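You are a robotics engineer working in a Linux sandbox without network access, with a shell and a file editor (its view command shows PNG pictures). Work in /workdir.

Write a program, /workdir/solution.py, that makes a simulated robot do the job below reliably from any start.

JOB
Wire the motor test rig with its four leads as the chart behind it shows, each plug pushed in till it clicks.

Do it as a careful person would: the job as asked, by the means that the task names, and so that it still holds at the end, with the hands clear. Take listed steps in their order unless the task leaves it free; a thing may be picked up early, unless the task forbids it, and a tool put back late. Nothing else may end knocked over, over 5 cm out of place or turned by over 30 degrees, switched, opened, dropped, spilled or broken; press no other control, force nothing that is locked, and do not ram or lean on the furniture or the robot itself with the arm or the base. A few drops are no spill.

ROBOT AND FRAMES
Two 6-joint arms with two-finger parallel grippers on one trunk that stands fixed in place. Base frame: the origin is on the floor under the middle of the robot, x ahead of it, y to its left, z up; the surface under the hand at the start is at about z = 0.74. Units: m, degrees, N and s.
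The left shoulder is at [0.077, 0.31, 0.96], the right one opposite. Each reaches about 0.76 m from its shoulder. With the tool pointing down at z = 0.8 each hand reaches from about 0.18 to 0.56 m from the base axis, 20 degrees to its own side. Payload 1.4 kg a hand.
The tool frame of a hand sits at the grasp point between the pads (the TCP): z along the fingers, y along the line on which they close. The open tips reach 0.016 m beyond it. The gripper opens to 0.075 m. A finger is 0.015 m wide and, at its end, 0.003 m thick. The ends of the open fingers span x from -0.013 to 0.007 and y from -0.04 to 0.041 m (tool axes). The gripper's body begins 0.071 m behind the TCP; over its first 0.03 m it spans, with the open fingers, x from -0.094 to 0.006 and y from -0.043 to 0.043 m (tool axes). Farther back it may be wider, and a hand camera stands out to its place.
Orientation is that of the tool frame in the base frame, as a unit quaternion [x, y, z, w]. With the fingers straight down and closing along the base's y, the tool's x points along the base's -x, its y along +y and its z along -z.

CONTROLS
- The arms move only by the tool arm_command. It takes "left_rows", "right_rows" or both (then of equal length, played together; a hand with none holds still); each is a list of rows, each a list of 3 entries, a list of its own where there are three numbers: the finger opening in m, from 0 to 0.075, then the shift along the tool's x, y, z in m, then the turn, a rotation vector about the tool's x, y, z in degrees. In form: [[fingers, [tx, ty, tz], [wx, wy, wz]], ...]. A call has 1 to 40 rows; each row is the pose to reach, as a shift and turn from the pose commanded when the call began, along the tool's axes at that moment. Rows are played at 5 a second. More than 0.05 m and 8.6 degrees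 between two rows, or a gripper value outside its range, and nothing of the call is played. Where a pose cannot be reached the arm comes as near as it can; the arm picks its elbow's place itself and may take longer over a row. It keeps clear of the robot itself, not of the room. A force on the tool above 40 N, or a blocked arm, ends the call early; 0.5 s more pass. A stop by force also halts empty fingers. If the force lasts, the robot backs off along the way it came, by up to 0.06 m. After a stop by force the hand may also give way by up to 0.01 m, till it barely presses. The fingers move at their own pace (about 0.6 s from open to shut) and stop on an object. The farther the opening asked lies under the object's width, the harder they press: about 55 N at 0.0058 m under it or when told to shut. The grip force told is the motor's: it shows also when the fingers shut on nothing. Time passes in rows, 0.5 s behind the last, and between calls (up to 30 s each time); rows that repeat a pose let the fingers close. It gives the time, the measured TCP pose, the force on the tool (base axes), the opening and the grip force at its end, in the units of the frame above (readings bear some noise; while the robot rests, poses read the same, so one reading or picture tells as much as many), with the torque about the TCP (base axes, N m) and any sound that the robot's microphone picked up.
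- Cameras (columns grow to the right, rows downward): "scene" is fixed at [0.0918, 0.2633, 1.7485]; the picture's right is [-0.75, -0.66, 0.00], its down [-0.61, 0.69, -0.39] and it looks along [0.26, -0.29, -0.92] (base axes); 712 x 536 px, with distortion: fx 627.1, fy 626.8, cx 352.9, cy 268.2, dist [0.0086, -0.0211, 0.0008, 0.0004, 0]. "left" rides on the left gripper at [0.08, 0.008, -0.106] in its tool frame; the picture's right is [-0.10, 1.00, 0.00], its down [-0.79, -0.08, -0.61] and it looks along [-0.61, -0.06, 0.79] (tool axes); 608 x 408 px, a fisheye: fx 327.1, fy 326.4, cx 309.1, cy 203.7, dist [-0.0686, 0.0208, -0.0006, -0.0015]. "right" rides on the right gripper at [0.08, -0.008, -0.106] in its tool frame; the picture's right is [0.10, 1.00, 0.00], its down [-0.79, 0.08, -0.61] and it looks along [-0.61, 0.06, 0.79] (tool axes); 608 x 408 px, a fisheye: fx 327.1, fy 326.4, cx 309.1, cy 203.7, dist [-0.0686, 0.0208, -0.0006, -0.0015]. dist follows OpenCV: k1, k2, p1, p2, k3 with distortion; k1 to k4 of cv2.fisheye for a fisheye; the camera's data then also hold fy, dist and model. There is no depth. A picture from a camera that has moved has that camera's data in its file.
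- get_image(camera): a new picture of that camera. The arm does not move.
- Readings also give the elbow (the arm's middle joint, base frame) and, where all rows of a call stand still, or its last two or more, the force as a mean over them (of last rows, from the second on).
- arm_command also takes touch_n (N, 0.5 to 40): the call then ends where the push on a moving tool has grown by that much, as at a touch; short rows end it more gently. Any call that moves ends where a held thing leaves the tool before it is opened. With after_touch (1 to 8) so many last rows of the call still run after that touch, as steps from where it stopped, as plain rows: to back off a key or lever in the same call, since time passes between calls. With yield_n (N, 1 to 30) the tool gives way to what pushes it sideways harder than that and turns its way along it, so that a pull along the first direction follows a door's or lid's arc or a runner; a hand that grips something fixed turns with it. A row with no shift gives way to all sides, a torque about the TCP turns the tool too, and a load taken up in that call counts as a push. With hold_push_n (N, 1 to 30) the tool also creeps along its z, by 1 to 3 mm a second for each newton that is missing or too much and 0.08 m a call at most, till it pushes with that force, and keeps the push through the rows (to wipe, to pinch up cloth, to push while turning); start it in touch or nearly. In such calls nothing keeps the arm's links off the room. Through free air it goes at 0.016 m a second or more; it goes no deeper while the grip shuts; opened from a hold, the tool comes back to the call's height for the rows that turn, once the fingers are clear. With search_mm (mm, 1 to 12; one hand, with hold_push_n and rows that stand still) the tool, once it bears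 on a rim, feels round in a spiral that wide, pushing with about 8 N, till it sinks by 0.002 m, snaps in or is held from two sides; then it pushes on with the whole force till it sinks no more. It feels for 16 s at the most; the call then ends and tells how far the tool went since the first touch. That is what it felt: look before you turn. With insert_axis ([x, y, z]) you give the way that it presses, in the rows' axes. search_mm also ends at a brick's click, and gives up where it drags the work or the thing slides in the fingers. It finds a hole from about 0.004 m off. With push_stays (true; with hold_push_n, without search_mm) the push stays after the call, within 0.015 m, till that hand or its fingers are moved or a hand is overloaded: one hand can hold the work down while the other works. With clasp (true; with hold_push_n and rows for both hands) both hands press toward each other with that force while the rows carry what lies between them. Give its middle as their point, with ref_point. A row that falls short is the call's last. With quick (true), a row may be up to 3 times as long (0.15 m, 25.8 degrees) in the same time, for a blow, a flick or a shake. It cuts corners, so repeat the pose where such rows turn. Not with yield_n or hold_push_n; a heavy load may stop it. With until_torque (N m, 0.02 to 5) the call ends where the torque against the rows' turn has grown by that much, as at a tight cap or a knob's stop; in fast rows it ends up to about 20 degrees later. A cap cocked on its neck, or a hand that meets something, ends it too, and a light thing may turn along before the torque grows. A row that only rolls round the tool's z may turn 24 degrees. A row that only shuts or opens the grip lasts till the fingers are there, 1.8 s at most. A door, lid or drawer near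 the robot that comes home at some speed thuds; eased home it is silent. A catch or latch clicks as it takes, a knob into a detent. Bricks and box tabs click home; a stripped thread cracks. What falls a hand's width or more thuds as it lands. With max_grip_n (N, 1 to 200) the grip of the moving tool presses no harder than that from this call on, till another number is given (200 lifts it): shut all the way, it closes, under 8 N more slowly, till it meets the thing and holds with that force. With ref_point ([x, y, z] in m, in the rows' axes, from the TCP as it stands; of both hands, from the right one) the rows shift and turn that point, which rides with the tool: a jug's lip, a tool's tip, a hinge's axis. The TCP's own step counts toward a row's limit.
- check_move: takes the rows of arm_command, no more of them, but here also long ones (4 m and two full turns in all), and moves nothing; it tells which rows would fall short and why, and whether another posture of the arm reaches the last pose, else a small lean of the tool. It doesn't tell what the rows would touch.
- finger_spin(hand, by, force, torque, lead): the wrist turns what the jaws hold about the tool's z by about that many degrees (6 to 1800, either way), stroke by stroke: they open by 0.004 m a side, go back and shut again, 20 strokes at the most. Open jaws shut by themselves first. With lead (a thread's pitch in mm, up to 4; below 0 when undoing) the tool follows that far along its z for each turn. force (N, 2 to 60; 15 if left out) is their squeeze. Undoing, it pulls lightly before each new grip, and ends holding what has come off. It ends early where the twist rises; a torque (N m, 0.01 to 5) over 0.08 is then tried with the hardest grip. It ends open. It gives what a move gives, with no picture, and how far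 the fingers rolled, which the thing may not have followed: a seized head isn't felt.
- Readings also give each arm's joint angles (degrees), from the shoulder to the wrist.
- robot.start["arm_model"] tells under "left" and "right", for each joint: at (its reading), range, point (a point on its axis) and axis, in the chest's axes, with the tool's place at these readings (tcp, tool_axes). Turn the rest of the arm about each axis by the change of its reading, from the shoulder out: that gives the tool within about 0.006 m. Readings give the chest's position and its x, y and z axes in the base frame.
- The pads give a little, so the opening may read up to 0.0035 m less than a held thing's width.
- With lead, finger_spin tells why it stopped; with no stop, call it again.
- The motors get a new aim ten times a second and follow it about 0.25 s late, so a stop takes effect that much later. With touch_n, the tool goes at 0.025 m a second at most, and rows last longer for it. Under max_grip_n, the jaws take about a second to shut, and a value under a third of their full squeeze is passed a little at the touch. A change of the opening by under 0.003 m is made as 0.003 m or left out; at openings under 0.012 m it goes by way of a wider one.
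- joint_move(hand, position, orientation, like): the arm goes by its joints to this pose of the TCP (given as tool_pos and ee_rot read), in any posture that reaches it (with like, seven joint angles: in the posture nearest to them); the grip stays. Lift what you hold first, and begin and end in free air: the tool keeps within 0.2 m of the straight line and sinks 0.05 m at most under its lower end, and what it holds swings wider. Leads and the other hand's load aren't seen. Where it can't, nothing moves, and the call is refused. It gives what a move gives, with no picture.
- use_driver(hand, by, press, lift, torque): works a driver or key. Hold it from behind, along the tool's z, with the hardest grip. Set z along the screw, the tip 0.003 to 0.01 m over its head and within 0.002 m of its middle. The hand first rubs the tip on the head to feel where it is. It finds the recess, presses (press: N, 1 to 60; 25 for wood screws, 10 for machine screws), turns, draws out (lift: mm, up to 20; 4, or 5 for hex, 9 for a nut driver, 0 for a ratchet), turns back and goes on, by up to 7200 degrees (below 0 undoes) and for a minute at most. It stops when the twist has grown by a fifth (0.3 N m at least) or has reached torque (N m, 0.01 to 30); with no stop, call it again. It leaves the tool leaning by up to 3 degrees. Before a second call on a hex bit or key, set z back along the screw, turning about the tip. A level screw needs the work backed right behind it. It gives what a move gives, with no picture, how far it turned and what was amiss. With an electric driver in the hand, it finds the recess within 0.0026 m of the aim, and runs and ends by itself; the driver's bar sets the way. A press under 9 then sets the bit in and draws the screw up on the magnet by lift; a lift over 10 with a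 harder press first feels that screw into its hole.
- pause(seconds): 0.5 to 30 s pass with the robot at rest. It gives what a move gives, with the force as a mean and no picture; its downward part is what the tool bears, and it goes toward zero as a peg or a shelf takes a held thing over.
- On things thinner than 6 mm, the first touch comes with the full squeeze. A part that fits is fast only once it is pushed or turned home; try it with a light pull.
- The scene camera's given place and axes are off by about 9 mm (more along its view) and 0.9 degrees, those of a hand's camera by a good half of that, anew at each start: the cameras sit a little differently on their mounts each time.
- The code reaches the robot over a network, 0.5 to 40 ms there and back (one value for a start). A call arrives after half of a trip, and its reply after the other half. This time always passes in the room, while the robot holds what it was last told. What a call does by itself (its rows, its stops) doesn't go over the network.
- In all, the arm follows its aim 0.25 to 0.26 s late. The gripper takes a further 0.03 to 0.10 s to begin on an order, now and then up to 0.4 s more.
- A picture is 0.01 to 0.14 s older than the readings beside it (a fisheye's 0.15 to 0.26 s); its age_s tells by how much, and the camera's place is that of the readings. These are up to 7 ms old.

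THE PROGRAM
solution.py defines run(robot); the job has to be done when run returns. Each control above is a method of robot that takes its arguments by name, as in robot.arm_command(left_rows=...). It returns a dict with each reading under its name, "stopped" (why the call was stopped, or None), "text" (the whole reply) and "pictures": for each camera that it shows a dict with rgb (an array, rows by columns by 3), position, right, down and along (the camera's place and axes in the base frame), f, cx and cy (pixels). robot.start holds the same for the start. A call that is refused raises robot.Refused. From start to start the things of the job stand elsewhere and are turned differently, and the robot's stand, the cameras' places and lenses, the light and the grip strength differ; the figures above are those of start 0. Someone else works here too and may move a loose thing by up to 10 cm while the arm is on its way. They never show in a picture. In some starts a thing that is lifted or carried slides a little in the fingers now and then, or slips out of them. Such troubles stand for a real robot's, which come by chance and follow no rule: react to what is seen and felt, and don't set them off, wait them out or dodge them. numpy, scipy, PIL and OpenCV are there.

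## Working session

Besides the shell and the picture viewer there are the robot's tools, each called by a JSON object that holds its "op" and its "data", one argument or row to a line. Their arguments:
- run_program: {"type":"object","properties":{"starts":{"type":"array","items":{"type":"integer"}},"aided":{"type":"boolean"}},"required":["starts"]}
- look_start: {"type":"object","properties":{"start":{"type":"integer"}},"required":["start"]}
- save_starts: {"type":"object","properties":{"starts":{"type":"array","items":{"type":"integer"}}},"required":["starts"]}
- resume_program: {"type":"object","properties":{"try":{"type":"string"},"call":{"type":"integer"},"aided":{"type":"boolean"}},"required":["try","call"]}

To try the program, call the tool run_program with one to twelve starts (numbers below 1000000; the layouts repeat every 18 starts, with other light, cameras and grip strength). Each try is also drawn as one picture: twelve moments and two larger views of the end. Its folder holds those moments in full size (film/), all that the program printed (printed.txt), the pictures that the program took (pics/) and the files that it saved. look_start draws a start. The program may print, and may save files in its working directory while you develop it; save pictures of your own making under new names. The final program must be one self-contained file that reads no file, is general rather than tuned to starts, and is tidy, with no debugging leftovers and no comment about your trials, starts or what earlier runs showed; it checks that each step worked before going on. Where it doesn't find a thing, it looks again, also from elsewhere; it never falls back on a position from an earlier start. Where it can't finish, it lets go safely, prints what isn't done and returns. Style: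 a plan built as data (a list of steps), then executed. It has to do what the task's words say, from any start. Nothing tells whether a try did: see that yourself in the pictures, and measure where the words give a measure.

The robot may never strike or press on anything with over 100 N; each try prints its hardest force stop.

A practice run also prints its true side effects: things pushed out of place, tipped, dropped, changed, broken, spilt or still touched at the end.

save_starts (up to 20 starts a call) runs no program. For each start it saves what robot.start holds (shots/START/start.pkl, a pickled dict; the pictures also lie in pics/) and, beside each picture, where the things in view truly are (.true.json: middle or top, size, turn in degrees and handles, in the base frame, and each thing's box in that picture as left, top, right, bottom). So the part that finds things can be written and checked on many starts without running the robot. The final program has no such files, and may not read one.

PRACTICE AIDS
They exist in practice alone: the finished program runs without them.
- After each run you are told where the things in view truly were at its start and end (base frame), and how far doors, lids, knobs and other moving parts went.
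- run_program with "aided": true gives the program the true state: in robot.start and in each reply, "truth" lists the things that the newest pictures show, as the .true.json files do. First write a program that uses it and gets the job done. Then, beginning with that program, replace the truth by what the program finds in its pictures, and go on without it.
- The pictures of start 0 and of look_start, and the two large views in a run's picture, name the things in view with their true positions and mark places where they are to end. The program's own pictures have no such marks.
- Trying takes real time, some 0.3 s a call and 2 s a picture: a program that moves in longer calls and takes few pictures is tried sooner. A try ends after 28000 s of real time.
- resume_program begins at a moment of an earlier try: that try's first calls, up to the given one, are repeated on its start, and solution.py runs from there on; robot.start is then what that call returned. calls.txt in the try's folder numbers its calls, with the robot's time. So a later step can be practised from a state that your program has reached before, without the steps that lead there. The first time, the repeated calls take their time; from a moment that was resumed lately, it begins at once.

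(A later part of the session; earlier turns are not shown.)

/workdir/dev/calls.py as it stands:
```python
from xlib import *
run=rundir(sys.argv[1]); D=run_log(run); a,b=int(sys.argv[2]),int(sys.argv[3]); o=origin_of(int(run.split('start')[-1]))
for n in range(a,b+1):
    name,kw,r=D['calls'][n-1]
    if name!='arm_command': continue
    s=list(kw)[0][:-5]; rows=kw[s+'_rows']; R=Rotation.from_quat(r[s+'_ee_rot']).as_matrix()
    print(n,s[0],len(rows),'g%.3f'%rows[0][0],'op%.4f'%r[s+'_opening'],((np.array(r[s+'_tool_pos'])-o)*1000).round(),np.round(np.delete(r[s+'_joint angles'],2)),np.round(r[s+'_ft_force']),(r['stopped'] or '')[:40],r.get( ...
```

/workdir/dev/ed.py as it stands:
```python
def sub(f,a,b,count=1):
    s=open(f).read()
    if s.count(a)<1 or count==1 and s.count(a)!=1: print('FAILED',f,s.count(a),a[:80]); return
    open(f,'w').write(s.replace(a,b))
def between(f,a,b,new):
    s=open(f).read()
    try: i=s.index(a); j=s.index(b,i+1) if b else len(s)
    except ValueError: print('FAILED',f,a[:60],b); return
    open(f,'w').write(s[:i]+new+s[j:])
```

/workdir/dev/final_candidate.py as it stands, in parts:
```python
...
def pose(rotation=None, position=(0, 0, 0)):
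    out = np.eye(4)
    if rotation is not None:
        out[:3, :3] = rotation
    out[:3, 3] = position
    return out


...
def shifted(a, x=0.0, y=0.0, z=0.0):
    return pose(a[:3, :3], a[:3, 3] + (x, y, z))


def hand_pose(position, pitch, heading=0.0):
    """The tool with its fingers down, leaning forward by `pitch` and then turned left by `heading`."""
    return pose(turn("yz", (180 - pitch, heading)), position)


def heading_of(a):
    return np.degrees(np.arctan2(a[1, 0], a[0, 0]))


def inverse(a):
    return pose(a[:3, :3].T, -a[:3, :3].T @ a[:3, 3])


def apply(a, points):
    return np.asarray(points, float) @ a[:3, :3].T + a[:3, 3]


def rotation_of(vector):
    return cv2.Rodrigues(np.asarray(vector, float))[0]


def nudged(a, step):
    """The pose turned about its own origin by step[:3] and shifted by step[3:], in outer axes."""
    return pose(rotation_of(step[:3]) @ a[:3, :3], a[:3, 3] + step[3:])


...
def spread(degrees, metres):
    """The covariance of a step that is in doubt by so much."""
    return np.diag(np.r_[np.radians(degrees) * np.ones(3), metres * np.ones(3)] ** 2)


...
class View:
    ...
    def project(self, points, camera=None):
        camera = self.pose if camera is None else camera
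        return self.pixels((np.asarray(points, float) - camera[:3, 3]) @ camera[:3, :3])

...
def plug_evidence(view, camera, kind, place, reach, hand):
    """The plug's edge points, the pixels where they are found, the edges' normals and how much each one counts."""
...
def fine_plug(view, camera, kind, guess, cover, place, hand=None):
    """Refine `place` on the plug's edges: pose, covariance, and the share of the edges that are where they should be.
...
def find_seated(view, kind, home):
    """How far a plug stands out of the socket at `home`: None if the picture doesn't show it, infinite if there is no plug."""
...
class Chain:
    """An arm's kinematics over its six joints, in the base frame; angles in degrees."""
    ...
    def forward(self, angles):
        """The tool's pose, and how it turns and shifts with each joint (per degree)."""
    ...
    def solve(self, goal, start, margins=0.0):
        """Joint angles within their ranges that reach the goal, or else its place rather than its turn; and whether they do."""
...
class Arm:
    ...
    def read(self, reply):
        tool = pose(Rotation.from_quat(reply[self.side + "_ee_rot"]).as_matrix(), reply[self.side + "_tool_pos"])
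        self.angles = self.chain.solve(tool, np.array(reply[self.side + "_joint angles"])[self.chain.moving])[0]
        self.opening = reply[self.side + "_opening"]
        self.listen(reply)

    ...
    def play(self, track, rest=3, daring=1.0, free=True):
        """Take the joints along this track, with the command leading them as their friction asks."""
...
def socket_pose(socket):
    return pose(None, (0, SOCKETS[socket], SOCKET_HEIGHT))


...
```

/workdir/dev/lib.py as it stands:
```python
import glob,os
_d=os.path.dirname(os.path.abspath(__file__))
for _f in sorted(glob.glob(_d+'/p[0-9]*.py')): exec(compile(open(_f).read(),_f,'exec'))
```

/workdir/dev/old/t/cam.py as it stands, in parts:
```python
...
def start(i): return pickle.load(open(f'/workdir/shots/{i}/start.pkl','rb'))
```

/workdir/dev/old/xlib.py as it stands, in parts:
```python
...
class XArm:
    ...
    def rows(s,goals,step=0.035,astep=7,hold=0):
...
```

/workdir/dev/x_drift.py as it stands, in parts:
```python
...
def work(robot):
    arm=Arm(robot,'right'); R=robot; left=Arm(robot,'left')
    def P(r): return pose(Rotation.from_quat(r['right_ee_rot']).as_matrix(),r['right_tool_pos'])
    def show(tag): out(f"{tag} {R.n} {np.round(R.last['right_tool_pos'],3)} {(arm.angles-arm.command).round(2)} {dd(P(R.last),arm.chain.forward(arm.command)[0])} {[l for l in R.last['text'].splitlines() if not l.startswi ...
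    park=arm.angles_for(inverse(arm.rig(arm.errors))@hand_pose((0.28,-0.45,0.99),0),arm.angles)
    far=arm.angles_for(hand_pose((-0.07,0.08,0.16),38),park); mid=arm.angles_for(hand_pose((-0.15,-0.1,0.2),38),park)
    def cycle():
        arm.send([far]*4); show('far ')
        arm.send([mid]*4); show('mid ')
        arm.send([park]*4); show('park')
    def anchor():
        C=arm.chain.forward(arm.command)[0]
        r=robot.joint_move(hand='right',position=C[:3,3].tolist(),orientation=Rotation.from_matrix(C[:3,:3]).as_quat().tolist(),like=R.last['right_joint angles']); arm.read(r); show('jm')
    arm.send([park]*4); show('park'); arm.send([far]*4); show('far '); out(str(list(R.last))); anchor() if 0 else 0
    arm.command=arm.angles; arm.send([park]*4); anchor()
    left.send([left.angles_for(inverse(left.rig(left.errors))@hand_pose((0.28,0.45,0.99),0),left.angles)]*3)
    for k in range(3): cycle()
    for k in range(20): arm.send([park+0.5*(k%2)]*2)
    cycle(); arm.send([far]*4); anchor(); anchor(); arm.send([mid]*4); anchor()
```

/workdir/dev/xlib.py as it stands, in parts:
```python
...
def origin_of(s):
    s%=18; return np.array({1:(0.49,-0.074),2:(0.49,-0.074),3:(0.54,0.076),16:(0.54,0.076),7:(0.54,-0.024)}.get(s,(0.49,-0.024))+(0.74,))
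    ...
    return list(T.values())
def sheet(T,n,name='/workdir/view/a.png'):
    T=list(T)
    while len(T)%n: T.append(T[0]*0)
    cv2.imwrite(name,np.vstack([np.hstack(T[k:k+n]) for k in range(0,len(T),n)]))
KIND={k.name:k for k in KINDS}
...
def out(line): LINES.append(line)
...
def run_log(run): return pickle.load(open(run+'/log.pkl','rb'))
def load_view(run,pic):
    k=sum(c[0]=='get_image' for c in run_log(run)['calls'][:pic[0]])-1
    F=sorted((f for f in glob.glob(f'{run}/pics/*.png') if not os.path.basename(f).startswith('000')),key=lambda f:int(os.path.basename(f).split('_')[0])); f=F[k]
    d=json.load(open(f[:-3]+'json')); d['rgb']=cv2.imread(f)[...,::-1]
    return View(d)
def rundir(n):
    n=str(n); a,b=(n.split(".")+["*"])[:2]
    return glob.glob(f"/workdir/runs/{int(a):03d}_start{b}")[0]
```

```bash
cd /workdir/dev; cat > t19.py <<'EOF'
from xlib import *
import collections
O=pickle.load(open('/workdir/runs/023_start11/probe.pkl','rb'))
S=pickle.load(open('/workdir/shots/11/start.pkl','rb')); ch=Chain(S['arm_model']['right'],pose(np.array(S['chest axes']).T,S['chest position']))
def pts(q):
    frame=np.eye(4); P=[]
    for point,axis,angle in zip(ch.points,ch.axes,np.radians(q-ch.rest)):
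        P.append(apply(frame,point)); r=rotation_of(axis*angle); frame=frame@pose(r,point-r@point)
    return np.array(P)
C=collections.Counter(); rows=[]
for g,q,t in O:
    why='body' if 'body' in t else 'other' if 'other arm' in t else 'ok' if 'fall short' not in t else t[30:90]
    C[why]+=1; P=pts(q); rows.append((why,np.hypot(*P[2,:2]),P[2],P[3],g[:3,3],q,re.findall('short by ([0-9.]+)',t)))
print(C)
ok=sorted([r for r in rows if r[0]=='ok'],key=lambda r:r[1])[:8]; bad=sorted([r for r in rows if r[0]=='body'],key=lambda r:-r[1])[:22]
for r in ok+bad: print(r[0],round(r[1],3),r[2].round(3),r[3].round(3),r[4].round(3),r[5].round(),r[6])
EOF
python t19.py
```

```text
Counter({'other': 249, 'ok': 224, 'body': 27})
ok 0.217 [ 0.156 -0.15   1.171] [ 0.248 -0.008  0.985] [0.329 0.008 0.757] [ 57.  37. 115.   8. 123.  56.] []
ok 0.223 [ 0.155 -0.161  1.178] [ 0.255 -0.015  0.997] [ 0.217 -0.038  0.757] [ 56.  34. 115.  31.  90.  25.] []
ok 0.224 [ 0.159 -0.157  1.174] [ 0.262 -0.009  0.997] [0.22  0.003 0.757] [ 55.  36. 113.  32.  90.  72.] []
ok 0.23 [ 0.187 -0.135  1.145] [0.303 0.018 0.981] [ 0.377 -0.023  0.757] [ 53.  46.  99.  31. 134.  84.] []
ok 0.23 [ 0.161 -0.164  1.178] [ 0.257 -0.036  0.982] [ 0.343 -0.012  0.757] [ 53.  34. 120.   1. 120.  48.] []
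ok 0.233 [ 0.167 -0.163  1.174] [ 0.29  -0.004  1.022] [ 0.332 -0.059  0.79 ] [ 52.  36. 105.  46. 128. 101.] []
ok 0.236 [ 0.178 -0.155  1.165] [ 0.283 -0.025  0.976] [0.372 0.034 0.757] [ 51.  39. 113.  -7. 107.  22.] []
ok 0.24 [ 0.174 -0.166  1.173] [ 0.282 -0.039  0.983] [ 0.368 -0.023  0.757] [ 50.  36. 116.   3. 120.  49.] []
body 0.281 [ 0.096 -0.264  1.222] [ 0.188 -0.17   1.006] [ 0.265 -0.088  0.79 ] [ 45.   7. 156. -20.  88.  -2.] ['0.028']
body 0.276 [ 0.103 -0.256  1.221] [ 0.197 -0.16   1.006] [ 0.278 -0.081  0.79 ] [ 46.   9. 153. -20.  92.   2.] ['0.027']
body 0.274 [ 0.106 -0.252  1.22 ] [ 0.183 -0.172  0.993] [ 0.279 -0.077  0.79 ] [ 46.  10. 157. -32.  92.   2.] ['0.037']
body 0.27 [ 0.095 -0.252  1.221] [ 0.16  -0.164  0.993] [ 0.237 -0.053  0.79 ] [ 54.   9. 159. -32.  88.  -2.] ['0.043']
body 0.267 [ 0.103 -0.246  1.219] [ 0.18  -0.15   0.999] [ 0.219 -0.146  0.757] [ 51.  11. 154.   4. 113.  63.] ['0.041']
body 0.266 [ 0.099 -0.247  1.22 ] [ 0.18  -0.136  1.008] [ 0.28  -0.129  0.79 ] [ 54.  10. 151.  -3. 129.  56.] ['0.037']
body 0.266 [ 0.098 -0.247  1.22 ] [ 0.167 -0.152  0.997] [ 0.271 -0.078  0.79 ] [ 54.  10. 156. -26. 110.  22.] ['0.039']
body 0.264 [ 0.113 -0.238  1.217] [ 0.197 -0.14   1.   ] [ 0.308 -0.097  0.79 ] [ 49.  13. 149. -18. 118.  33.] ['0.036']
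body 0.258 [ 0.131 -0.222  1.21 ] [ 0.181 -0.167  0.968] [ 0.293 -0.132  0.757] [ 48.  19. 158. -31. 119.  35.] ['0.062']
body 0.252 [ 0.122 -0.221  1.211] [ 0.22  -0.097  1.014] [ 0.288 -0.145  0.79 ] [ 52.  18. 137.  23. 134.  88.] ['0.035']
body 0.25 [ 0.093 -0.232  1.218] [ 0.128 -0.157  0.98 ] [ 0.207 -0.1    0.757] [ 65.  12. 162. -24. 115.  37.] ['0.059']
body 0.245 [ 0.109 -0.22   1.213] [ 0.163 -0.129  0.984] [ 0.214 -0.055  0.757] [ 59.  16. 153. -21.  93.   5.] ['0.054']
body 0.244 [ 0.115 -0.215  1.211] [ 0.187 -0.106  0.995] [ 0.228 -0.137  0.757] [ 57.  18. 145.  19. 122.  92.] ['0.049']
body 0.242 [ 0.154 -0.188  1.192] [ 0.255 -0.066  0.995] [ 0.293 -0.1    0.757] [ 50.  29. 126.  26. 122.  91.] ['0.037']
body 0.241 [ 0.116 -0.212  1.21 ] [ 0.186 -0.101  0.995] [ 0.218 -0.143  0.757] [ 58.  19. 144.  24. 121. 103.] ['0.051']
body 0.24 [ 0.134 -0.199  1.202] [ 0.242 -0.05   1.03 ] [ 0.211 -0.019  0.79 ] [ 54.  23. 123.  33.  90.  99.] ['0.005']
body 0.235 [ 0.104 -0.21   1.211] [ 0.149 -0.121  0.98 ] [ 0.237 -0.129  0.757] [ 64.  18. 153.  -2. 133.  74.] ['0.065']
body 0.233 [ 0.096 -0.212  1.213] [ 0.144 -0.094  0.995] [0.221 0.013 0.79 ] [ 68.  17. 147. -25. 105.  16.] ['0.05']
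body 0.227 [ 0.131 -0.185  1.197] [ 0.202 -0.07   0.985] [ 0.283 -0.052  0.757] [ 58.  26. 135.  -2. 123.  56.] ['0.058']
body 0.226 [ 0.103 -0.201  1.209] [ 0.171 -0.045  1.022] [0.23  0.001 0.79 ] [ 67.  20. 132.   5. 112.  41.] ['0.027']
body 0.224 [ 0.137 -0.177  1.192] [ 0.236 -0.02   1.021] [ 0.28  -0.075  0.79 ] [ 58.  28. 118.  42. 127. 103.] ['0.027']
body 0.223 [ 0.092 -0.203  1.211] [ 0.142 -0.054  1.013] [ 0.229 -0.051  0.79 ] [ 72.  18. 137.  14. 133.  74.] ['0.043']
```

```bash
cd /workdir/dev; cat > probe.py <<'EOF'
from xlib import *
def run(robot):
    heard=set(); arm=Arm(robot,'right',heard); left=Arm(robot,'left',heard); rng=np.random.default_rng(0); out=[]; shown=0
    left.play(list(np.linspace(left.angles,left.angles+[70,0,0,0,0,0],20)))
    origin=inverse(arm.chain.forward(arm.command)[0])
    while len(out)<1300:
        z=rng.choice([0.757,0.757,0.8,0.86,0.97])
        g=hand_pose((rng.uniform(0.2,0.42),rng.uniform(-0.3,0.25),z),rng.choice([0,25,32,38,38,44]),rng.uniform(-80,80))
        q,ok=arm.chain.solve(g,EASY_POSTURE*[-1,1,1,1,1,1],JOINT_STOPS)
        if not ok or q[0]<35: continue
        s=origin@g
        r=robot.check_move(right_rows=[[0.04,s[:3,3].tolist(),Rotation.from_matrix(s[:3,:3]).as_rotvec(degrees=True).tolist()]])
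        out.append((g,q,r['text']))
    pickle.dump(out,open('probe.pkl','wb'))
EOF
```

```text
(no output)
```

{"op": "run_program", "data": {
  "starts": [11]
}}

```text
start 11: the program crashed; ended at 4 s after 1 calls; force stops 0; side effects: none; picture: runs/024_start11/film.png
truly, at the start (base frame, m): red lead middle [0.308, 0.076, 0.743]; red lead plug middle [0.418, 0.061, 0.745], turned -119.0 degrees; red lead plug middle [0.39, 0.01, 0.745], turned -119.0 degrees; red lead middle [0.299, -0.231, 0.743]; red lead plug middle [0.407, -0.237, 0.745], turned -109.0 degrees; red lead plug middle [0.389, -0.292, 0.745], turned -109.0 degrees; blue lead middle [0.292, -0.078, 0.743]; blue lead plug middle [0.395, -0.037, 0.746], turned -83.0 degrees; blue lead plug middle [0.402, -0.094, 0.746], turned -83.0 degrees; black lead middle [0.24, 0.156, 0.743]; black lead plug middle [0.347, 0.175, 0.745], turned -96.0 degrees; black lead plug middle [0.341, 0.117, 0.745], turned -96.0 degrees; arm board middle [0.397, -0.425, 0.748], turned -90.0 degrees; orange motor arm middle [0.3, -0.423, 0.771], turned -88.0 degrees; blue motor arm middle [0.365, -0.423, 0.771], turned -89.0 degrees; orange motor arm middle [0.429, -0.423, 0.771], turned -91.0 degrees
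truly, at the end (base frame, m): red lead middle [0.308, 0.076, 0.743]; red lead plug middle [0.418, 0.061, 0.745], turned -119.0 degrees; red lead plug middle [0.39, 0.01, 0.745], turned -119.0 degrees; red lead middle [0.299, -0.231, 0.743]; red lead plug middle [0.407, -0.237, 0.745], turned -109.0 degrees; red lead plug middle [0.389, -0.292, 0.745], turned -109.0 degrees; blue lead middle [0.292, -0.078, 0.743]; blue lead plug middle [0.395, -0.037, 0.746], turned -83.0 degrees; blue lead plug middle [0.402, -0.094, 0.746], turned -83.0 degrees; black lead middle [0.24, 0.156, 0.743]; black lead plug middle [0.347, 0.175, 0.745], turned -96.0 degrees; black lead plug middle [0.341, 0.117, 0.745], turned -96.0 degrees; arm board middle [0.397, -0.425, 0.748], turned -90.0 degrees; orange motor arm middle [0.3, -0.423, 0.771], turned -88.0 degrees; blue motor arm middle [0.365, -0.423, 0.771], turned -89.0 degrees; orange motor arm middle [0.429, -0.423, 0.771], turned -91.0 degrees
Traceback (most recent call last):
  File "/workdir/dev/probe.py", line 4, in run
    left.play(list(np.linspace(left.angles,left.angles+[70,0,0,0,0,0],20)))
    ~~~~~~~~~^^^^^^^^^^^^^^^^^^^^^^^^^^^^^^^^^^^^^^^^^^^^^^^^^^^^^^^^^^^^^^
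  File "/workdir/dev/p6_arm.py", line 213, in play
    raise Setback(f"the {self.side} arm was stopped")
lib.Setback: the left arm was stopped
```

```bash
cd /workdir/dev; python - <<'EOF'
from ed import *
sub('probe.py',"    left.play(list(np.linspace(left.angles,left.angles+[70,0,0,0,0,0],20)))\n","""    for k in range(3):
        r=robot.arm_command(left_rows=[[0.07,[0.02*i,0.025*i,0],[0,0,0]] for i in (1,2)]); print(r['stopped'],r['left_tool_pos'],r['text'][:150] if r['stopped'] else '')
""")
EOF
```

```text
(no output)
```

{"op": "run_program", "data": {
  "starts": [11]
}}

```text
start 11: the program ran to its end; ended at 10 s after 1303 calls; force stops 0; side effects: none; picture: runs/025_start11/film.png
truly, at the start (base frame, m): red lead middle [0.308, 0.076, 0.743]; red lead plug middle [0.418, 0.061, 0.745], turned -119.0 degrees; red lead plug middle [0.39, 0.01, 0.745], turned -119.0 degrees; red lead middle [0.299, -0.231, 0.743]; red lead plug middle [0.407, -0.237, 0.745], turned -109.0 degrees; red lead plug middle [0.389, -0.292, 0.745], turned -109.0 degrees; blue lead middle [0.292, -0.078, 0.743]; blue lead plug middle [0.395, -0.037, 0.746], turned -83.0 degrees; blue lead plug middle [0.402, -0.094, 0.746], turned -83.0 degrees; black lead middle [0.24, 0.156, 0.743]; black lead plug middle [0.347, 0.175, 0.745], turned -96.0 degrees; black lead plug middle [0.341, 0.117, 0.745], turned -96.0 degrees; arm board middle [0.397, -0.425, 0.748], turned -90.0 degrees; orange motor arm middle [0.3, -0.423, 0.771], turned -88.0 degrees; blue motor arm middle [0.365, -0.423, 0.771], turned -89.0 degrees; orange motor arm middle [0.429, -0.423, 0.771], turned -91.0 degrees
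truly, at the end (base frame, m): red lead middle [0.308, 0.076, 0.743]; red lead plug middle [0.418, 0.061, 0.745], turned -119.0 degrees; red lead plug middle [0.39, 0.01, 0.745], turned -119.0 degrees; red lead middle [0.299, -0.231, 0.743]; red lead plug middle [0.407, -0.237, 0.745], turned -109.0 degrees; red lead plug middle [0.389, -0.292, 0.745], turned -109.0 degrees; blue lead middle [0.292, -0.078, 0.743]; blue lead plug middle [0.395, -0.037, 0.746], turned -83.0 degrees; blue lead plug middle [0.402, -0.094, 0.746], turned -83.0 degrees; black lead middle [0.24, 0.156, 0.743]; black lead plug middle [0.347, 0.175, 0.745], turned -96.0 degrees; black lead plug middle [0.341, 0.117, 0.745], turned -96.0 degrees; arm board middle [0.397, -0.425, 0.748], turned -90.0 degrees; orange motor arm middle [0.3, -0.423, 0.771], turned -88.0 degrees; blue motor arm middle [0.365, -0.423, 0.771], turned -89.0 degrees; orange motor arm middle [0.429, -0.423, 0.771], turned -91.0 degrees
None [0.2184, 0.1449, 1.0137] 
None [0.1832, 0.1944, 1.0142] 
None [0.1608, 0.2237, 1.0136]
```

```bash
cd /workdir/dev; cat > t19.py <<'EOF'
from xlib import *
import collections
O=pickle.load(open('/workdir/runs/025_start11/probe.pkl','rb'))+pickle.load(open('/workdir/runs/023_start11/probe.pkl','rb'))
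S=pickle.load(open('/workdir/shots/11/start.pkl','rb')); ch=Chain(S['arm_model']['right'],pose(np.array(S['chest axes']).T,S['chest position']))
def pts(q):
    frame=np.eye(4); P=[]
    for point,axis,angle in zip(ch.points,ch.axes,np.radians(q-ch.rest)):
        P.append(apply(frame,point)); r=rotation_of(axis*angle); frame=frame@pose(r,point-r@point)
    return np.array(P)
C=collections.Counter(); X=[]; Y=[]; G=[]
for g,q,t in O:
    why='body' if 'body' in t else 'other' if 'other arm' in t else 'ok' if 'fall short' not in t else t[30:90]
    C[why]+=1; P=pts(q)
    if why in('body','ok'): X.append(np.r_[P[2:],[apply(g,(0.1,-0.008,-0.12)),apply(g,(-0.09,0,-0.08))]]); Y.append(why=='body'); G.append((g,q,t))
print(C); X=np.array(X); Y=np.array(Y)
im=np.full((500,1500,3),255,np.uint8)
for k,i in enumerate((0,1,4)):
    for x,y in zip(X,Y): cv2.circle(im,(int(500*k+250-x[i,1]*800),int(450-x[i,0]*1100)),2,(0,0,255) if y else (0,160,0),-1)
    for a in np.arange(0,0.41,0.1): cv2.line(im,(500*k,int(450-a*1100)),(500*k+500,int(450-a*1100)),(180,180,180),1)
    for a in np.arange(-0.3,0.31,0.1): cv2.line(im,(int(500*k+250-a*800),0),(int(500*k+250-a*800),500),(180,180,180),1)
cv2.imwrite('/workdir/view/a.png',im)
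print(collections.Counter(re.sub('[0-9.-]+','#',t)[40:200] for (g,q,t),y in zip(G,Y) if y).most_common(5))
EOF
python t19.py
```

```text
Counter({'ok': 1139, 'other': 355, 'body': 306})
[("#: the arm would meet the robot's body; short by # m and # degrees; no clear posture reaches the last pose from here; it does with the tool turned by [#, #, #] ", 218), ("#: the arm would meet the robot's body; short by # m and # degrees; no clear posture reaches the last pose from here)", 74), ("#: the arm would meet the robot's body; short by # m and # degrees; another posture of the arm reaches the last pose)", 14)]
```

View /workdir/view/a.png

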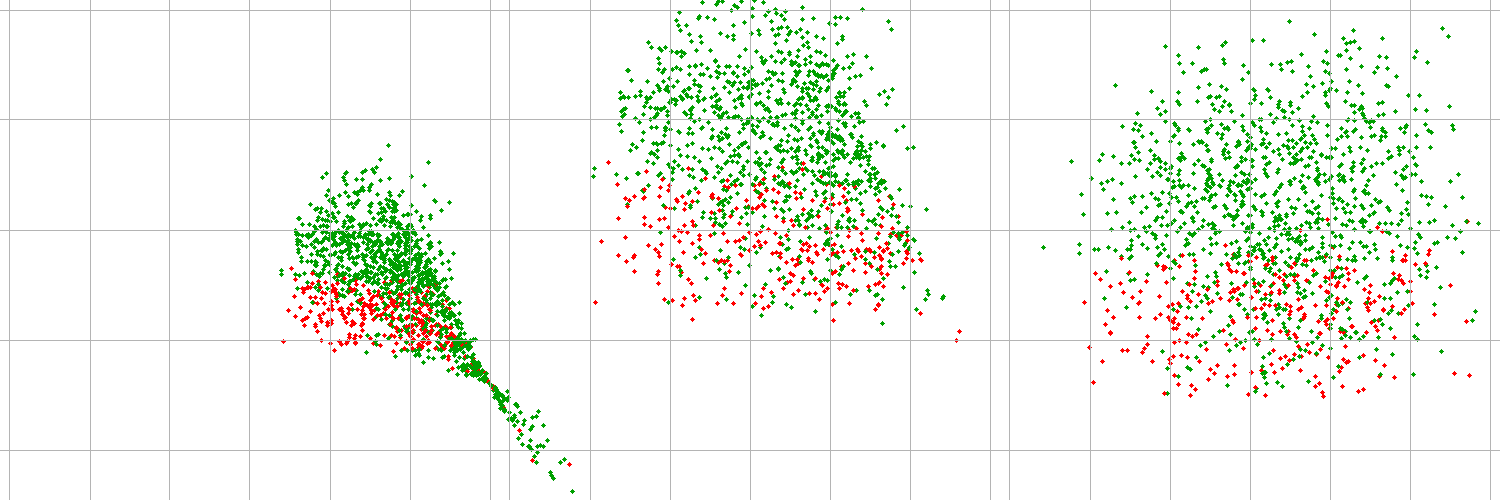

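```bash
cd /workdir/dev; cat >> t19.py <<'EOF'
from scipy.optimize import minimize, differential_evolution
Gs=np.array([g for g,q,t in G])
def clear(p):
    # tool-frame sphere + wrist joints, against a beam along y
    a=Gs[:,:3,:3]@p[:3]+Gs[:,:3,3]
    d1=np.hypot(np.maximum(a[:,0]-p[3],0),np.maximum(np.abs(a[:,2]-p[4])-p[7],0))-p[5]
    b=X[:,2]; d2=np.hypot(np.maximum(b[:,0]-p[3],0),np.maximum(np.abs(b[:,2]-p[4])-p[7],0))-p[6]
    b=X[:,1]; d3=np.hypot(np.maximum(b[:,0]-p[3],0),np.maximum(np.abs(b[:,2]-p[4])-p[7],0))-p[8]
    return np.minimum(np.minimum(d1,d2),d3)
loss=lambda p: np.mean(np.log1p(np.exp(np.clip(np.where(Y,1,-1)*clear(p)/0.004,-30,8))))
r=differential_evolution(loss,[(-0.05,0.12),(-0.04,0.04),(-0.25,0),(0,0.12),(0.8,1.05),(0,0.15),(0,0.15),(0,0.1),(0,0.15)],seed=1,maxiter=300,tol=1e-4)
c=clear(r.x); print(r.x.round(3),r.fun,'missed',np.sum(Y&(c>0)),'false',np.sum(~Y&(c<0)))
for i in np.argsort(-c*Y)[:12]: print(round(c[i],3),G[i][0][:3,3].round(3),G[i][1].round(),X[i,:3].round(3).tolist(),re.findall('short by ([0-9.]+)',G[i][2]))
EOF
python t19.py | tail -13
```

```text
[ 0.07  -0.011 -0.177  0.12   0.875  0.047  0.139  0.009  0.105] 0.09318088728791309 missed 24 false 16
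0.133 [ 0.204 -0.207  0.97 ] [ 39. -51. 141.  53. 100.  12.] [[-0.083, -0.416, 1.128], [0.108, -0.262, 1.187], [0.167, -0.214, 1.152]] ['0.01']
0.117 [ 0.211 -0.191  0.97 ] [ 47. -52. 144.  47. 107.  19.] [[-0.069, -0.438, 1.122], [0.1, -0.258, 1.176], [0.153, -0.2, 1.146]] ['0.009']
0.055 [ 0.221 -0.175  0.86 ] [ 38. -24. 152.  27.  89.  -2.] [[-0.009, -0.353, 1.201], [0.173, -0.213, 1.096], [0.226, -0.173, 1.046]] ['0.013']
0.047 [ 0.201 -0.038  0.86 ] [ 62.  21. 108.  51.  90.  -1.] [[0.113, -0.2, 1.207], [0.221, 0.001, 1.1], [0.24, 0.036, 1.026]] ['0.006']
0.03 [0.202 0.131 0.86 ] [ 73.  23. 111.   8.  94.   4.] [[0.097, -0.183, 1.203], [0.162, 0.025, 1.077], [0.185, 0.098, 1.042]] ['0.006']
0.024 [ 0.211 -0.019  0.79 ] [ 54.  23. 123.  33.  90.  99.] [[0.134, -0.199, 1.202], [0.242, -0.05, 1.03], [0.266, -0.018, 0.956]] ['0.005']
0.023 [ 0.226 -0.132  0.8  ] [ 41.  -1. 152.   9.  75. -36.] [[0.071, -0.29, 1.224], [0.201, -0.178, 1.039], [0.249, -0.138, 0.983]] ['0.012']
0.017 [ 0.234 -0.014  0.8  ] [ 56.  13. 139.  -3.  80. -16.] [[0.105, -0.233, 1.217], [0.199, -0.095, 1.028], [0.24, -0.035, 0.984]] ['0.003']
0.012 [ 0.211 -0.083  0.757] [ 46.  21. 139.  20.  90.  98.] [[0.139, -0.219, 1.207], [0.238, -0.118, 0.997], [0.265, -0.089, 0.923]] ['0.015']
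0.009 [0.232 0.036 0.8  ] [ 62.  20. 129.  -1.  87.  -5.] [[0.112, -0.201, 1.207], [0.195, -0.045, 1.027], [0.229, 0.019, 0.985]] ['0.012']
0.009 [ 0.221 -0.218  0.757] [ 36.  14. 149.  16.  90. -41.] [[0.129, -0.25, 1.216], [0.23, -0.175, 0.997], [0.262, -0.152, 0.923]] ['0.017']
0.008 [0.283 0.105 0.757] [ 64.  41. 106.   3. 102.  19.] [[0.146, -0.126, 1.158], [0.228, 0.039, 0.985], [0.26, 0.103, 0.941]] ['0.056']
```

```bash
cd /workdir/dev; cat > t20.py <<'EOF'
exec(open('t19.py').read().split("im=np.full")[0])
from scipy.optimize import differential_evolution
Gs=np.array([g for g,q,t in G]); keep=Gs[:,2,3]<0.9; Gs=Gs[keep]; X=X[keep]; Y=Y[keep]; G=[g for g,k in zip(G,keep) if k]
D=run_log(rundir('22.11')); E=[]
for n in (15,17,18,20,43,44):
    r=D['calls'][n-1][2]; q=np.delete(r['right_joint angles'],2); E.append((ch.forward(q)[0],pts(q)[2:]))
def clear(p,Gs,X):
    d=lambda a:np.hypot(a[:,0]-p[0],a[:,2]-p[1])
    return np.min([d(X[:,1])-p[2],d(X[:,2])-p[3],d(Gs[:,:3,:3]@[p[4],0,p[5]]+Gs[:,:3,3])-p[6]],axis=0)
loss=lambda p: np.mean(np.log1p(np.exp(np.clip(np.where(Y,1,-1)*clear(p,Gs,X)/0.004,-30,5))))
for seed in (1,2):
    r=differential_evolution(loss,[(-0.1,0.16),(0.8,1.05),(0,0.3),(0,0.3),(-0.1,0.12),(-0.25,0),(0,0.25)],seed=seed,maxiter=400,tol=1e-5)
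    c=clear(r.x,Gs,X); print(r.x.round(3),round(r.fun,4),'missed',np.sum(Y&(c>0)),np.sort(c[Y])[-8:].round(3),'false',np.sum(~Y&(c<0)),np.sort(c[~Y])[:5].round(3),clear(r.x,np.array([e[0] for e in E]),np.array([e[1] for e in E])).round(3))
print((inverse(Gs[0])@np.c_[X[0],np.ones(6)].T).T.round(3))
EOF
python t20.py
```

```text
Counter({'ok': 1139, 'other': 355, 'body': 306})
[ 0.127  0.822  0.087  0.159  0.079 -0.125  0.061] 0.0904 missed 24 [0.013 0.021 0.025 0.029 0.034 0.034 0.056 0.074] false 19 [-0.011 -0.004 -0.004 -0.004 -0.003] [ 0.007  0.007 -0.005 -0.007  0.019 -0.002]
[ 0.127  0.822  0.     0.159  0.079 -0.125  0.061] 0.0904 missed 24 [0.013 0.021 0.025 0.029 0.034 0.034 0.056 0.074] false 19 [-0.011 -0.004 -0.004 -0.004 -0.003] [ 0.007  0.007 -0.005 -0.007  0.019 -0.002]
[[-0.026 -0.034 -0.49   1.   ]
 [-0.045 -0.007 -0.24   1.   ]
 [-0.083  0.005 -0.166  1.   ]
 [-0.044  0.    -0.131  1.   ]
 [ 0.1   -0.008 -0.12   1.   ]
 [-0.09   0.    -0.08   1.   ]]
```

```bash
cd /workdir/dev; cat > t21.py <<'EOF'
from xlib import *
def seated2(view,kind,home,gap):
    cover=spread((1.5,2.5,3),(0.004,0.0005,0.0005)); guess=shifted(home,z=0.0004)
    res=[fine_plug(view,view.pose,kind,guess,cover,shifted(guess,x=-g)) for g in (0,max(gap,0.004))]
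    p,rest,share=max(res,key=lambda r:r[2]); return -apply(p,(0,0,0))[0],share,np.sqrt(rest[3,3]),heading_of(p)
for rr in sys.argv[1:]:
    run=rundir(rr); D=run_log(run); L=D['log']; ends=[i for i,e in enumerate(L) if e['tag']=='inspect']; i=ends[-1]; S=[]
    while L[i-1]['tag'] in('survey',): i-=1; S.append(L[i])
    for e in S[::-1]:
        v=load_view(run,e['pic']); v.pose=e['camera']; line=f"{rr} {e['n']} y{v.pose[1,3]*1000:4.0f} m{e['marks']}"
        for sock,k in sorted(e['seated'].items(),key=lambda a:-SOCKETS[a[0]]):
            g=find_seated(v,KIND[k],socket_pose(sock))
            if g is None or g==np.inf: line+=f" | {g}"; continue
            a=seated2(v,KIND[k],socket_pose(sock),g); line+=f" | {g*1000:.0f} {a[0]*1000:.1f} s{a[1]:.1f} h{a[3]:.0f}"
        print(line)
EOF
python t21.py 22.3 22.5 22.6 22.11; python show.py 22.6 "[295,298,301]" full
```

```text
22.3 277 y-181 m10 | 0 7.9 s0.6 h1 | -1 0.5 s0.7 h0 | 2 3.3 s0.6 h-0 | 1 7.8 s0.6 h1 | inf | 1 6.9 s0.6 h-1 | 1 1.4 s0.7 h-1 | -1 1.7 s0.8 h0
22.3 280 y 133 m10 | inf | -3 0.1 s1.0 h0 | -4 1.9 s0.7 h-2 | inf | -3 -0.4 s1.0 h-0 | 1 7.5 s0.6 h-1 | 0 1.0 s0.7 h-2 | -1 1.3 s0.7 h-0
22.3 283 y -88 m7 | -1 7.9 s0.7 h1 | -3 -0.0 s0.8 h-1 | 4 8.6 s0.7 h-1 | 2 0.0 s0.2 h-0 | inf | inf | 1 6.4 s0.7 h-1 | 1 4.2 s0.7 h-1
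22.3 286 y 185 m7 | inf | inf | -4 8.5 s0.8 h-3 | 1 6.9 s0.7 h-0 | -4 -0.2 s1.0 h0 | 1 7.0 s0.7 h-0 | 1 1.0 s0.6 h-2 | -1 2.3 s0.6 h-1
22.5 384 y-137 m10 | 0 5.9 s0.5 h1 | 0 -0.3 s0.7 h0 | 0 7.5 s0.6 h1 | 2 7.5 s0.6 h3 | inf | 0 7.6 s0.7 h0 | 0 1.3 s0.8 h-1 | 0 7.2 s0.5 h1
22.5 387 y 139 m8 | inf | 0 -0.9 s0.7 h1 | 0 2.0 s0.7 h-1 | inf | 0 -0.1 s1.0 h0 | 1 6.7 s0.6 h-1 | -1 0.5 s0.7 h-1 | -1 1.4 s0.7 h-1
22.5 390 y -83 m6 | 0 7.9 s0.7 h0 | -1 0.3 s0.8 h-1 | 0 6.7 s0.7 h1 | 2 5.5 s0.6 h3 | inf | inf | 2 1.1 s0.4 h0 | 2 4.0 s0.7 h-1
22.5 393 y 185 m6 | inf | inf | -4 6.6 s0.7 h-1 | 2 6.7 s0.6 h-2 | -1 -0.2 s1.0 h0 | 2 6.5 s0.7 h-1 | 1 4.9 s0.7 h-1 | 0 5.2 s0.7 h-1
22.6 291 y-142 m9 | 1 6.6 s0.5 h2 | -2 0.2 s0.9 h0 | 0 8.0 s0.6 h-1 | -3 0.3 s0.5 h1 | -4 -1.3 s0.7 h3 | 0 0.3 s0.9 h-0 | -2 7.3 s0.6 h-0 | inf
22.6 294 y 135 m13 | 1 0.6 s0.5 h1 | -4 0.5 s0.9 h0 | -3 8.8 s0.6 h-2 | 1 0.5 s0.5 h0 | -4 -0.3 s1.0 h1 | 0 7.0 s0.6 h1 | 0 0.4 s0.7 h-1 | 2 4.7 s0.7 h-1
22.6 297 y -91 m6 | -1 8.2 s0.8 h1 | -3 -0.4 s1.0 h-0 | 1 7.1 s0.7 h-1 | 0 0.6 s0.4 h0 | inf | inf | 0 2.9 s0.6 h-0 | 3 7.5 s0.7 h0
22.6 301 y 195 m7 | inf | inf | 0 8.2 s0.7 h-3 | 0 6.3 s0.6 h-1 | -4 -0.4 s0.9 h1 | 1 7.7 s0.7 h1 | 0 2.5 s0.6 h-2 | 3 6.9 s0.7 h-1
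22.11 285 y-138 m11 | -1 8.2 s0.6 h0 | 1 0.8 s0.7 h0 | 0 8.0 s0.6 h1 | 0 0.6 s0.4 h3 | -4 -0.2 s0.6 h1 | 1 1.3 s0.7 h0 | 0 1.5 s0.7 h2 | 0 6.9 s0.5 h-0
22.11 288 y 128 m10 | 1 7.3 s0.4 h0 | -2 0.4 s1.0 h0 | 0 8.0 s0.6 h-1 | inf | -2 0.1 s1.0 h-0 | 0 8.1 s0.6 h-1 | 0 1.3 s0.7 h0 | -1 1.8 s0.7 h-1
22.11 291 y -86 m6 | 0 8.3 s0.8 h1 | -1 0.7 s0.9 h-0 | 0 6.8 s0.6 h2 | -4 1.1 s0.3 h3 | inf | inf | 0 1.8 s0.6 h1 | 1 4.8 s0.7 h-0
22.11 294 y 181 m8 | inf | inf | 0 7.0 s0.8 h-1 | inf | -3 0.0 s1.0 h0 | 0 7.1 s0.7 h-0 | 1 5.2 s0.7 h-0 | 0 5.3 s0.7 h-1
22.11 297 y-189 m12 | 0 8.1 s0.7 h1 | 0 0.9 s0.8 h1 | 0 -0.1 s0.6 h1 | -1 0.5 s0.7 h4 | -1 0.1 s0.9 h-0 | 1 7.4 s0.5 h2 | -1 0.0 s0.7 h2 | 0 0.2 s0.7 h0
```

View /workdir/view/a.png

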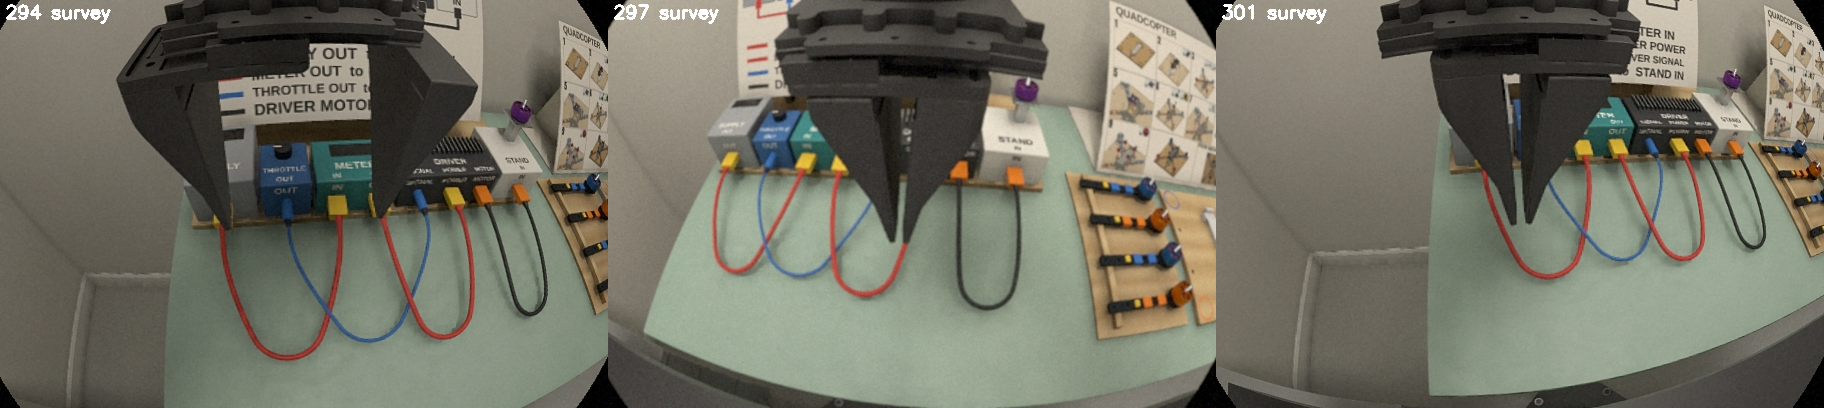

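```bash
cd /workdir/dev; cat > e.py <<'EOF'
from ed import *
between('t21.py','def seated2','for rr in','''def seated2(view,kind,home,gap):
    cover=block_diag(spread((1,1.5,3),(0.004,0.0005,0.0003)),0.3**2); home=shifted(home,z=0.0004); step=np.r_[0,0,0,-max(gap,0),0,0,0]
    for reach in (3,2,2):
        points,found,normals,weight=plug_evidence(view,view.pose,kind,nudged(home,step[:6]),reach,None)
        weight=weight*(points[:,0]<-0.012)
        err=lambda s:((view.project(apply(nudged(home,s[:6]),points))-found)*normals).sum(1,keepdims=True)+s[6]
        step,rest=fit(lambda s:err(s)*weight[:,None]/0.6,step,cover,0.5*reach)
    return -step[3],np.sqrt(rest[3,3])*1000,0,np.degrees(step[2])
''')
sub('t21.py'," h{a[3]:.0f}","")
EOF
python e.py; python t21.py 22.3 22.5 22.6 22.11
```

```text
22.3 277 y-181 m10 | 0 -0.1 s0.9 | -1 -0.8 s1.5 | 2 2.2 s0.8 | 1 0.4 s0.7 | inf | 1 0.7 s0.7 | 1 0.8 s0.6 | -1 0.2 s0.6
22.3 280 y 133 m10 | inf | -3 0.3 s1.1 | -4 2.0 s0.7 | inf | -3 -0.4 s1.3 | 1 -0.4 s0.7 | 0 0.3 s0.7 | -1 0.3 s0.7
22.3 283 y -88 m7 | -1 0.7 s1.1 | -3 -0.3 s1.4 | 4 2.3 s0.9 | 2 -0.1 s1.2 | inf | inf | 1 1.3 s0.9 | 1 0.6 s0.9
22.3 286 y 185 m7 | inf | inf | -4 2.5 s0.9 | 1 0.4 s0.9 | -4 -0.7 s1.4 | 1 -0.0 s1.0 | 1 -0.9 s0.9 | -1 -0.1 s0.9
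22.5 384 y-137 m10 | 0 0.3 s0.8 | 0 0.0 s1.5 | 0 0.2 s0.7 | 2 0.8 s0.7 | inf | 0 -0.1 s0.7 | 0 0.1 s0.6 | 0 0.5 s0.8
22.5 387 y 139 m8 | inf | 0 -0.5 s1.2 | 0 0.1 s0.6 | inf | 0 -1.4 s1.4 | 1 -0.3 s0.7 | -1 -0.8 s0.8 | -1 0.3 s0.8
22.5 390 y -83 m6 | 0 -0.3 s1.1 | -1 -0.2 s1.5 | 0 0.1 s0.9 | 2 1.5 s0.9 | inf | inf | 2 1.5 s0.9 | 2 1.2 s0.9
22.5 393 y 185 m6 | inf | inf | -4 0.9 s0.9 | 2 1.3 s0.9 | -1 -3.1 s1.6 | 2 -0.0 s1.0 | 1 -0.3 s1.0 | 0 0.2 s1.0
22.6 291 y-142 m9 | 1 -1.3 s0.9 | -2 0.0 s1.4 | 0 -0.8 s0.8 | -3 -0.7 s0.8 | -4 -1.3 s1.7 | 0 -0.6 s0.7 | -2 -0.5 s0.7 | inf
22.6 294 y 135 m13 | 1 1.7 s0.8 | -4 0.5 s1.3 | -3 0.5 s0.7 | 1 0.4 s0.7 | -4 -0.4 s1.4 | 0 -0.2 s0.8 | 0 0.4 s0.8 | 2 3.2 s0.8
22.6 297 y -91 m6 | -1 -4.1 s1.1 | -3 -1.0 s1.5 | 1 0.4 s1.0 | 0 0.7 s1.0 | inf | inf | 0 1.1 s0.9 | 3 5.8 s0.9
22.6 301 y 195 m7 | inf | inf | 0 0.9 s1.0 | 0 0.9 s1.0 | -4 -0.7 s1.5 | 1 0.6 s1.1 | 0 0.4 s1.0 | 3 6.4 s1.1
22.11 285 y-138 m11 | -1 -0.3 s0.8 | 1 0.2 s1.5 | 0 0.3 s0.7 | 0 1.1 s0.7 | -4 0.4 s1.7 | 1 0.6 s0.7 | 0 0.3 s0.6 | 0 0.6 s0.8
22.11 288 y 128 m10 | 1 0.6 s0.8 | -2 -0.5 s1.1 | 0 0.3 s0.7 | inf | -2 0.1 s1.2 | 0 -0.4 s0.7 | 0 0.4 s0.7 | -1 0.7 s0.7
22.11 291 y -86 m6 | 0 0.5 s1.0 | -1 0.1 s1.4 | 0 0.3 s0.9 | -4 1.7 s1.0 | inf | inf | 0 0.5 s0.9 | 1 0.3 s0.9
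22.11 294 y 181 m8 | inf | inf | 0 0.9 s0.9 | inf | -3 -0.3 s1.4 | 0 -0.2 s1.0 | 1 0.1 s0.9 | 0 -0.2 s1.0
22.11 297 y-189 m12 | 0 -1.0 s0.8 | 0 0.8 s1.3 | 0 -0.7 s0.7 | -1 0.2 s0.7 | -1 -0.0 s1.1 | 1 0.6 s0.6 | -1 -0.0 s0.5 | 0 0.2 s0.5
```

```bash
cd /workdir/dev; python - <<'EOF'
from xlib import *
for rr in ('22.3','22.5','22.6','22.11'):
    D=run_log(rundir(rr)); o=origin_of(int(rr.split('.')[1]))
    T={}
    for name,kw,r in D['calls'][-30:]:
        for t in r.get('truth') or []:
            if 'plug' in t['name']:
                c=np.array(t['centre'])-o; T[min(SOCKETS,key=lambda k:abs(SOCKETS[k]-c[1]))]=(c*1000).round(1).tolist(),t['yaw'],t.get('tilt')
    print(rr,[(T[k][0][0],T[k][0][2],T[k][1],T[k][2]) for k in SOCKETS if k in T])
EOF
```

```text
22.3 [(-13.0, 42.0, -90.0, 90), (-11.0, 42.0, -90.0, 90), (-14.0, 42.0, -93.0, 91), (-13.0, 42.0, -90.0, 90), (-11.0, 42.0, -90.0, 90), (-13.0, 42.0, -90.0, 90), (-13.0, 42.0, -91.0, 91), (-13.0, 42.0, -90.0, 90)]
22.5 [(-13.0, 42.0, -90.0, 90), (-11.0, 42.0, -89.0, 90), (-13.0, 42.0, -90.0, 90), (-13.0, 41.0, -90.0, 93), (-11.0, 42.0, -90.0, 91), (-13.0, 42.0, -90.0, 90), (-13.0, 42.0, -91.0, 90), (-13.0, 42.0, -90.0, 91)]
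22.6 [(-13.0, 42.0, -89.0, 90), (-11.0, 42.0, -90.0, 90), (-14.0, 42.0, -93.0, 89), (-13.0, 42.0, -90.0, 91), (-11.0, 42.0, -90.0, 90), (-13.0, 42.0, -90.0, 88), (-13.0, 42.0, -90.0, 91), (-16.0, 41.0, -90.0, 92)]
22.11 [(-13.0, 42.0, -89.0, 90), (-12.0, 42.0, -90.0, 91), (-13.0, 42.0, -90.0, 91), (-14.0, 42.0, -85.0, 91), (-11.0, 42.0, -90.0, 91), (-13.0, 42.0, -89.0, 90), (-13.0, 42.0, -88.0, 90), (-13.0, 42.0, -91.0, 90)]
```

```bash
cd /workdir/dev; cat > t22.py <<'EOF'
# history of each seated plug's true pose (aided runs)
from xlib import *
for rr in sys.argv[1:]:
    D=run_log(rundir(rr)); o=origin_of(int(rr.split('.')[1])); H={k:[] for k in SOCKETS}
    for n,(name,kw,r) in enumerate(D['calls'],1):
        for t in r.get('truth') or []:
            c=np.array(t['centre'])-o; k=min(SOCKETS,key=lambda k:abs(SOCKETS[k]-c[1]))
            if 'plug' in t['name'] and abs(c[1]-SOCKETS[k])<0.005 and abs(c[2]-0.042)<0.003 and (c[0]>-0.0145 or H[k]):
                v=(round(c[0]*1000),round(t['yaw']+90))
                if not H[k] or abs(H[k][-1][1][0]-v[0])>0 or abs(H[k][-1][1][1]-v[1])>1: H[k].append((n,v))
    for k,h in H.items():
        if len(h)>1: print(rr,k,' '.join(f"{n}:{v[0]}/{v[1]}" for n,v in h))
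EOF
python t22.py 22.3 22.5 22.6 22.11; awk '$1>=122 && $1<=133' /workdir/runs/022_start3/notes.txt | cut -c1-150; python calls.py 22.3 125 131
```

```text
22.3 METER IN 127:-14/0 146:-14/-2
22.5 DRIVER SIGNAL 181:-11/0 252:-11/-2 294:-11/0 304:-11/2 318:-11/0
22.5 DRIVER MOTOR 61:-13/-1 191:-13/1 192:-15/11 367:-44/-5 369:-29/-2 371:-23/-2 373:-22/-2 375:-19/-2 377:-17/-2 379:-13/-1
22.6 SUPPLY OUT 110:-13/-1 166:-13/1
22.6 METER IN 141:-14/0 162:-14/-2
22.6 STAND IN 57:-13/0 218:-13/3 219:-14/4 223:-14/6 232:-16/-1 256:-16/1
22.11 SUPPLY OUT 84:-13/-1 129:-13/1
22.11 THROTTLE OUT 135:-11/-1 267:-12/0
22.11 METER OUT 192:-13/0 258:-13/-2 259:-14/-3 267:-14/5
22.11 DRIVER POWER 230:-13/-1 267:-13/1
22.11 DRIVER MOTOR 55:-13/1 123:-13/-1 267:-13/1
22.11 STAND IN 279:-13/1 281:-13/-1
122 dab at[ 0.1  0.1 -0.2] [-0.3 -1.4  0.3] offset[0. 0.] miss[-1.4  0.3] m12 T[-0.3 -0.3 -1. ] -0 90
124 dab at[ 0.1  0.2 -0.2] [-0.3  0.7  0.4] offset[0. 0.] miss[0.6 0.3] m12 T[-0.3 -0.3 -0.9] -0 90
126 press force=[15, 0, 0] heard= [-0.1 -0.4 -0.5] [-6.6  0.1  0.3] m12 T[-0.6  0.2 -1.1] -0 91
128 press force=[24, 0, 0] heard=snap [-0.2 -0.6 -0.4] [-2.3  0.   0.4] m12 T[-1.3  0.1 -1.1] -0 91
132 survey m10 pow(-57,-158,-19) sig(-68,-82,-12) sig(-56,-26,-8)
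132 grasp signal lead left at(-56,-26,-8) H38/-24 op32 as0 enNone c0.10 socket=THROTTLE OUT
125 l 12 g0.000 op0.0198 [-26.  75.  52.] [ 20.  36. 108.  -1. 102.  24.] [-9.  2.  2.]  
127 l 17 g0.000 op0.0198 [-22.  75.  53.] [ 20.  37. 107.  -1. 102.  23.] [-7.  2.  1.]  snap
129 l 4 g0.034 op0.0337 [-19.  74.  55.] [ 20.  37. 107.  -1. 102.  23.] [-8.  2.  2.]  
130 l 5 g0.034 op0.0337 [-23.  74. 110.] [ 20.  29. 105.   8. 103.  24.] [-0.  1. -4.]  
131 l 15 g0.070 op0.0696 [-149.   56.  227.] [25. 33. 65. 83. 92. 30.] [-9.  5. -3.]  
```

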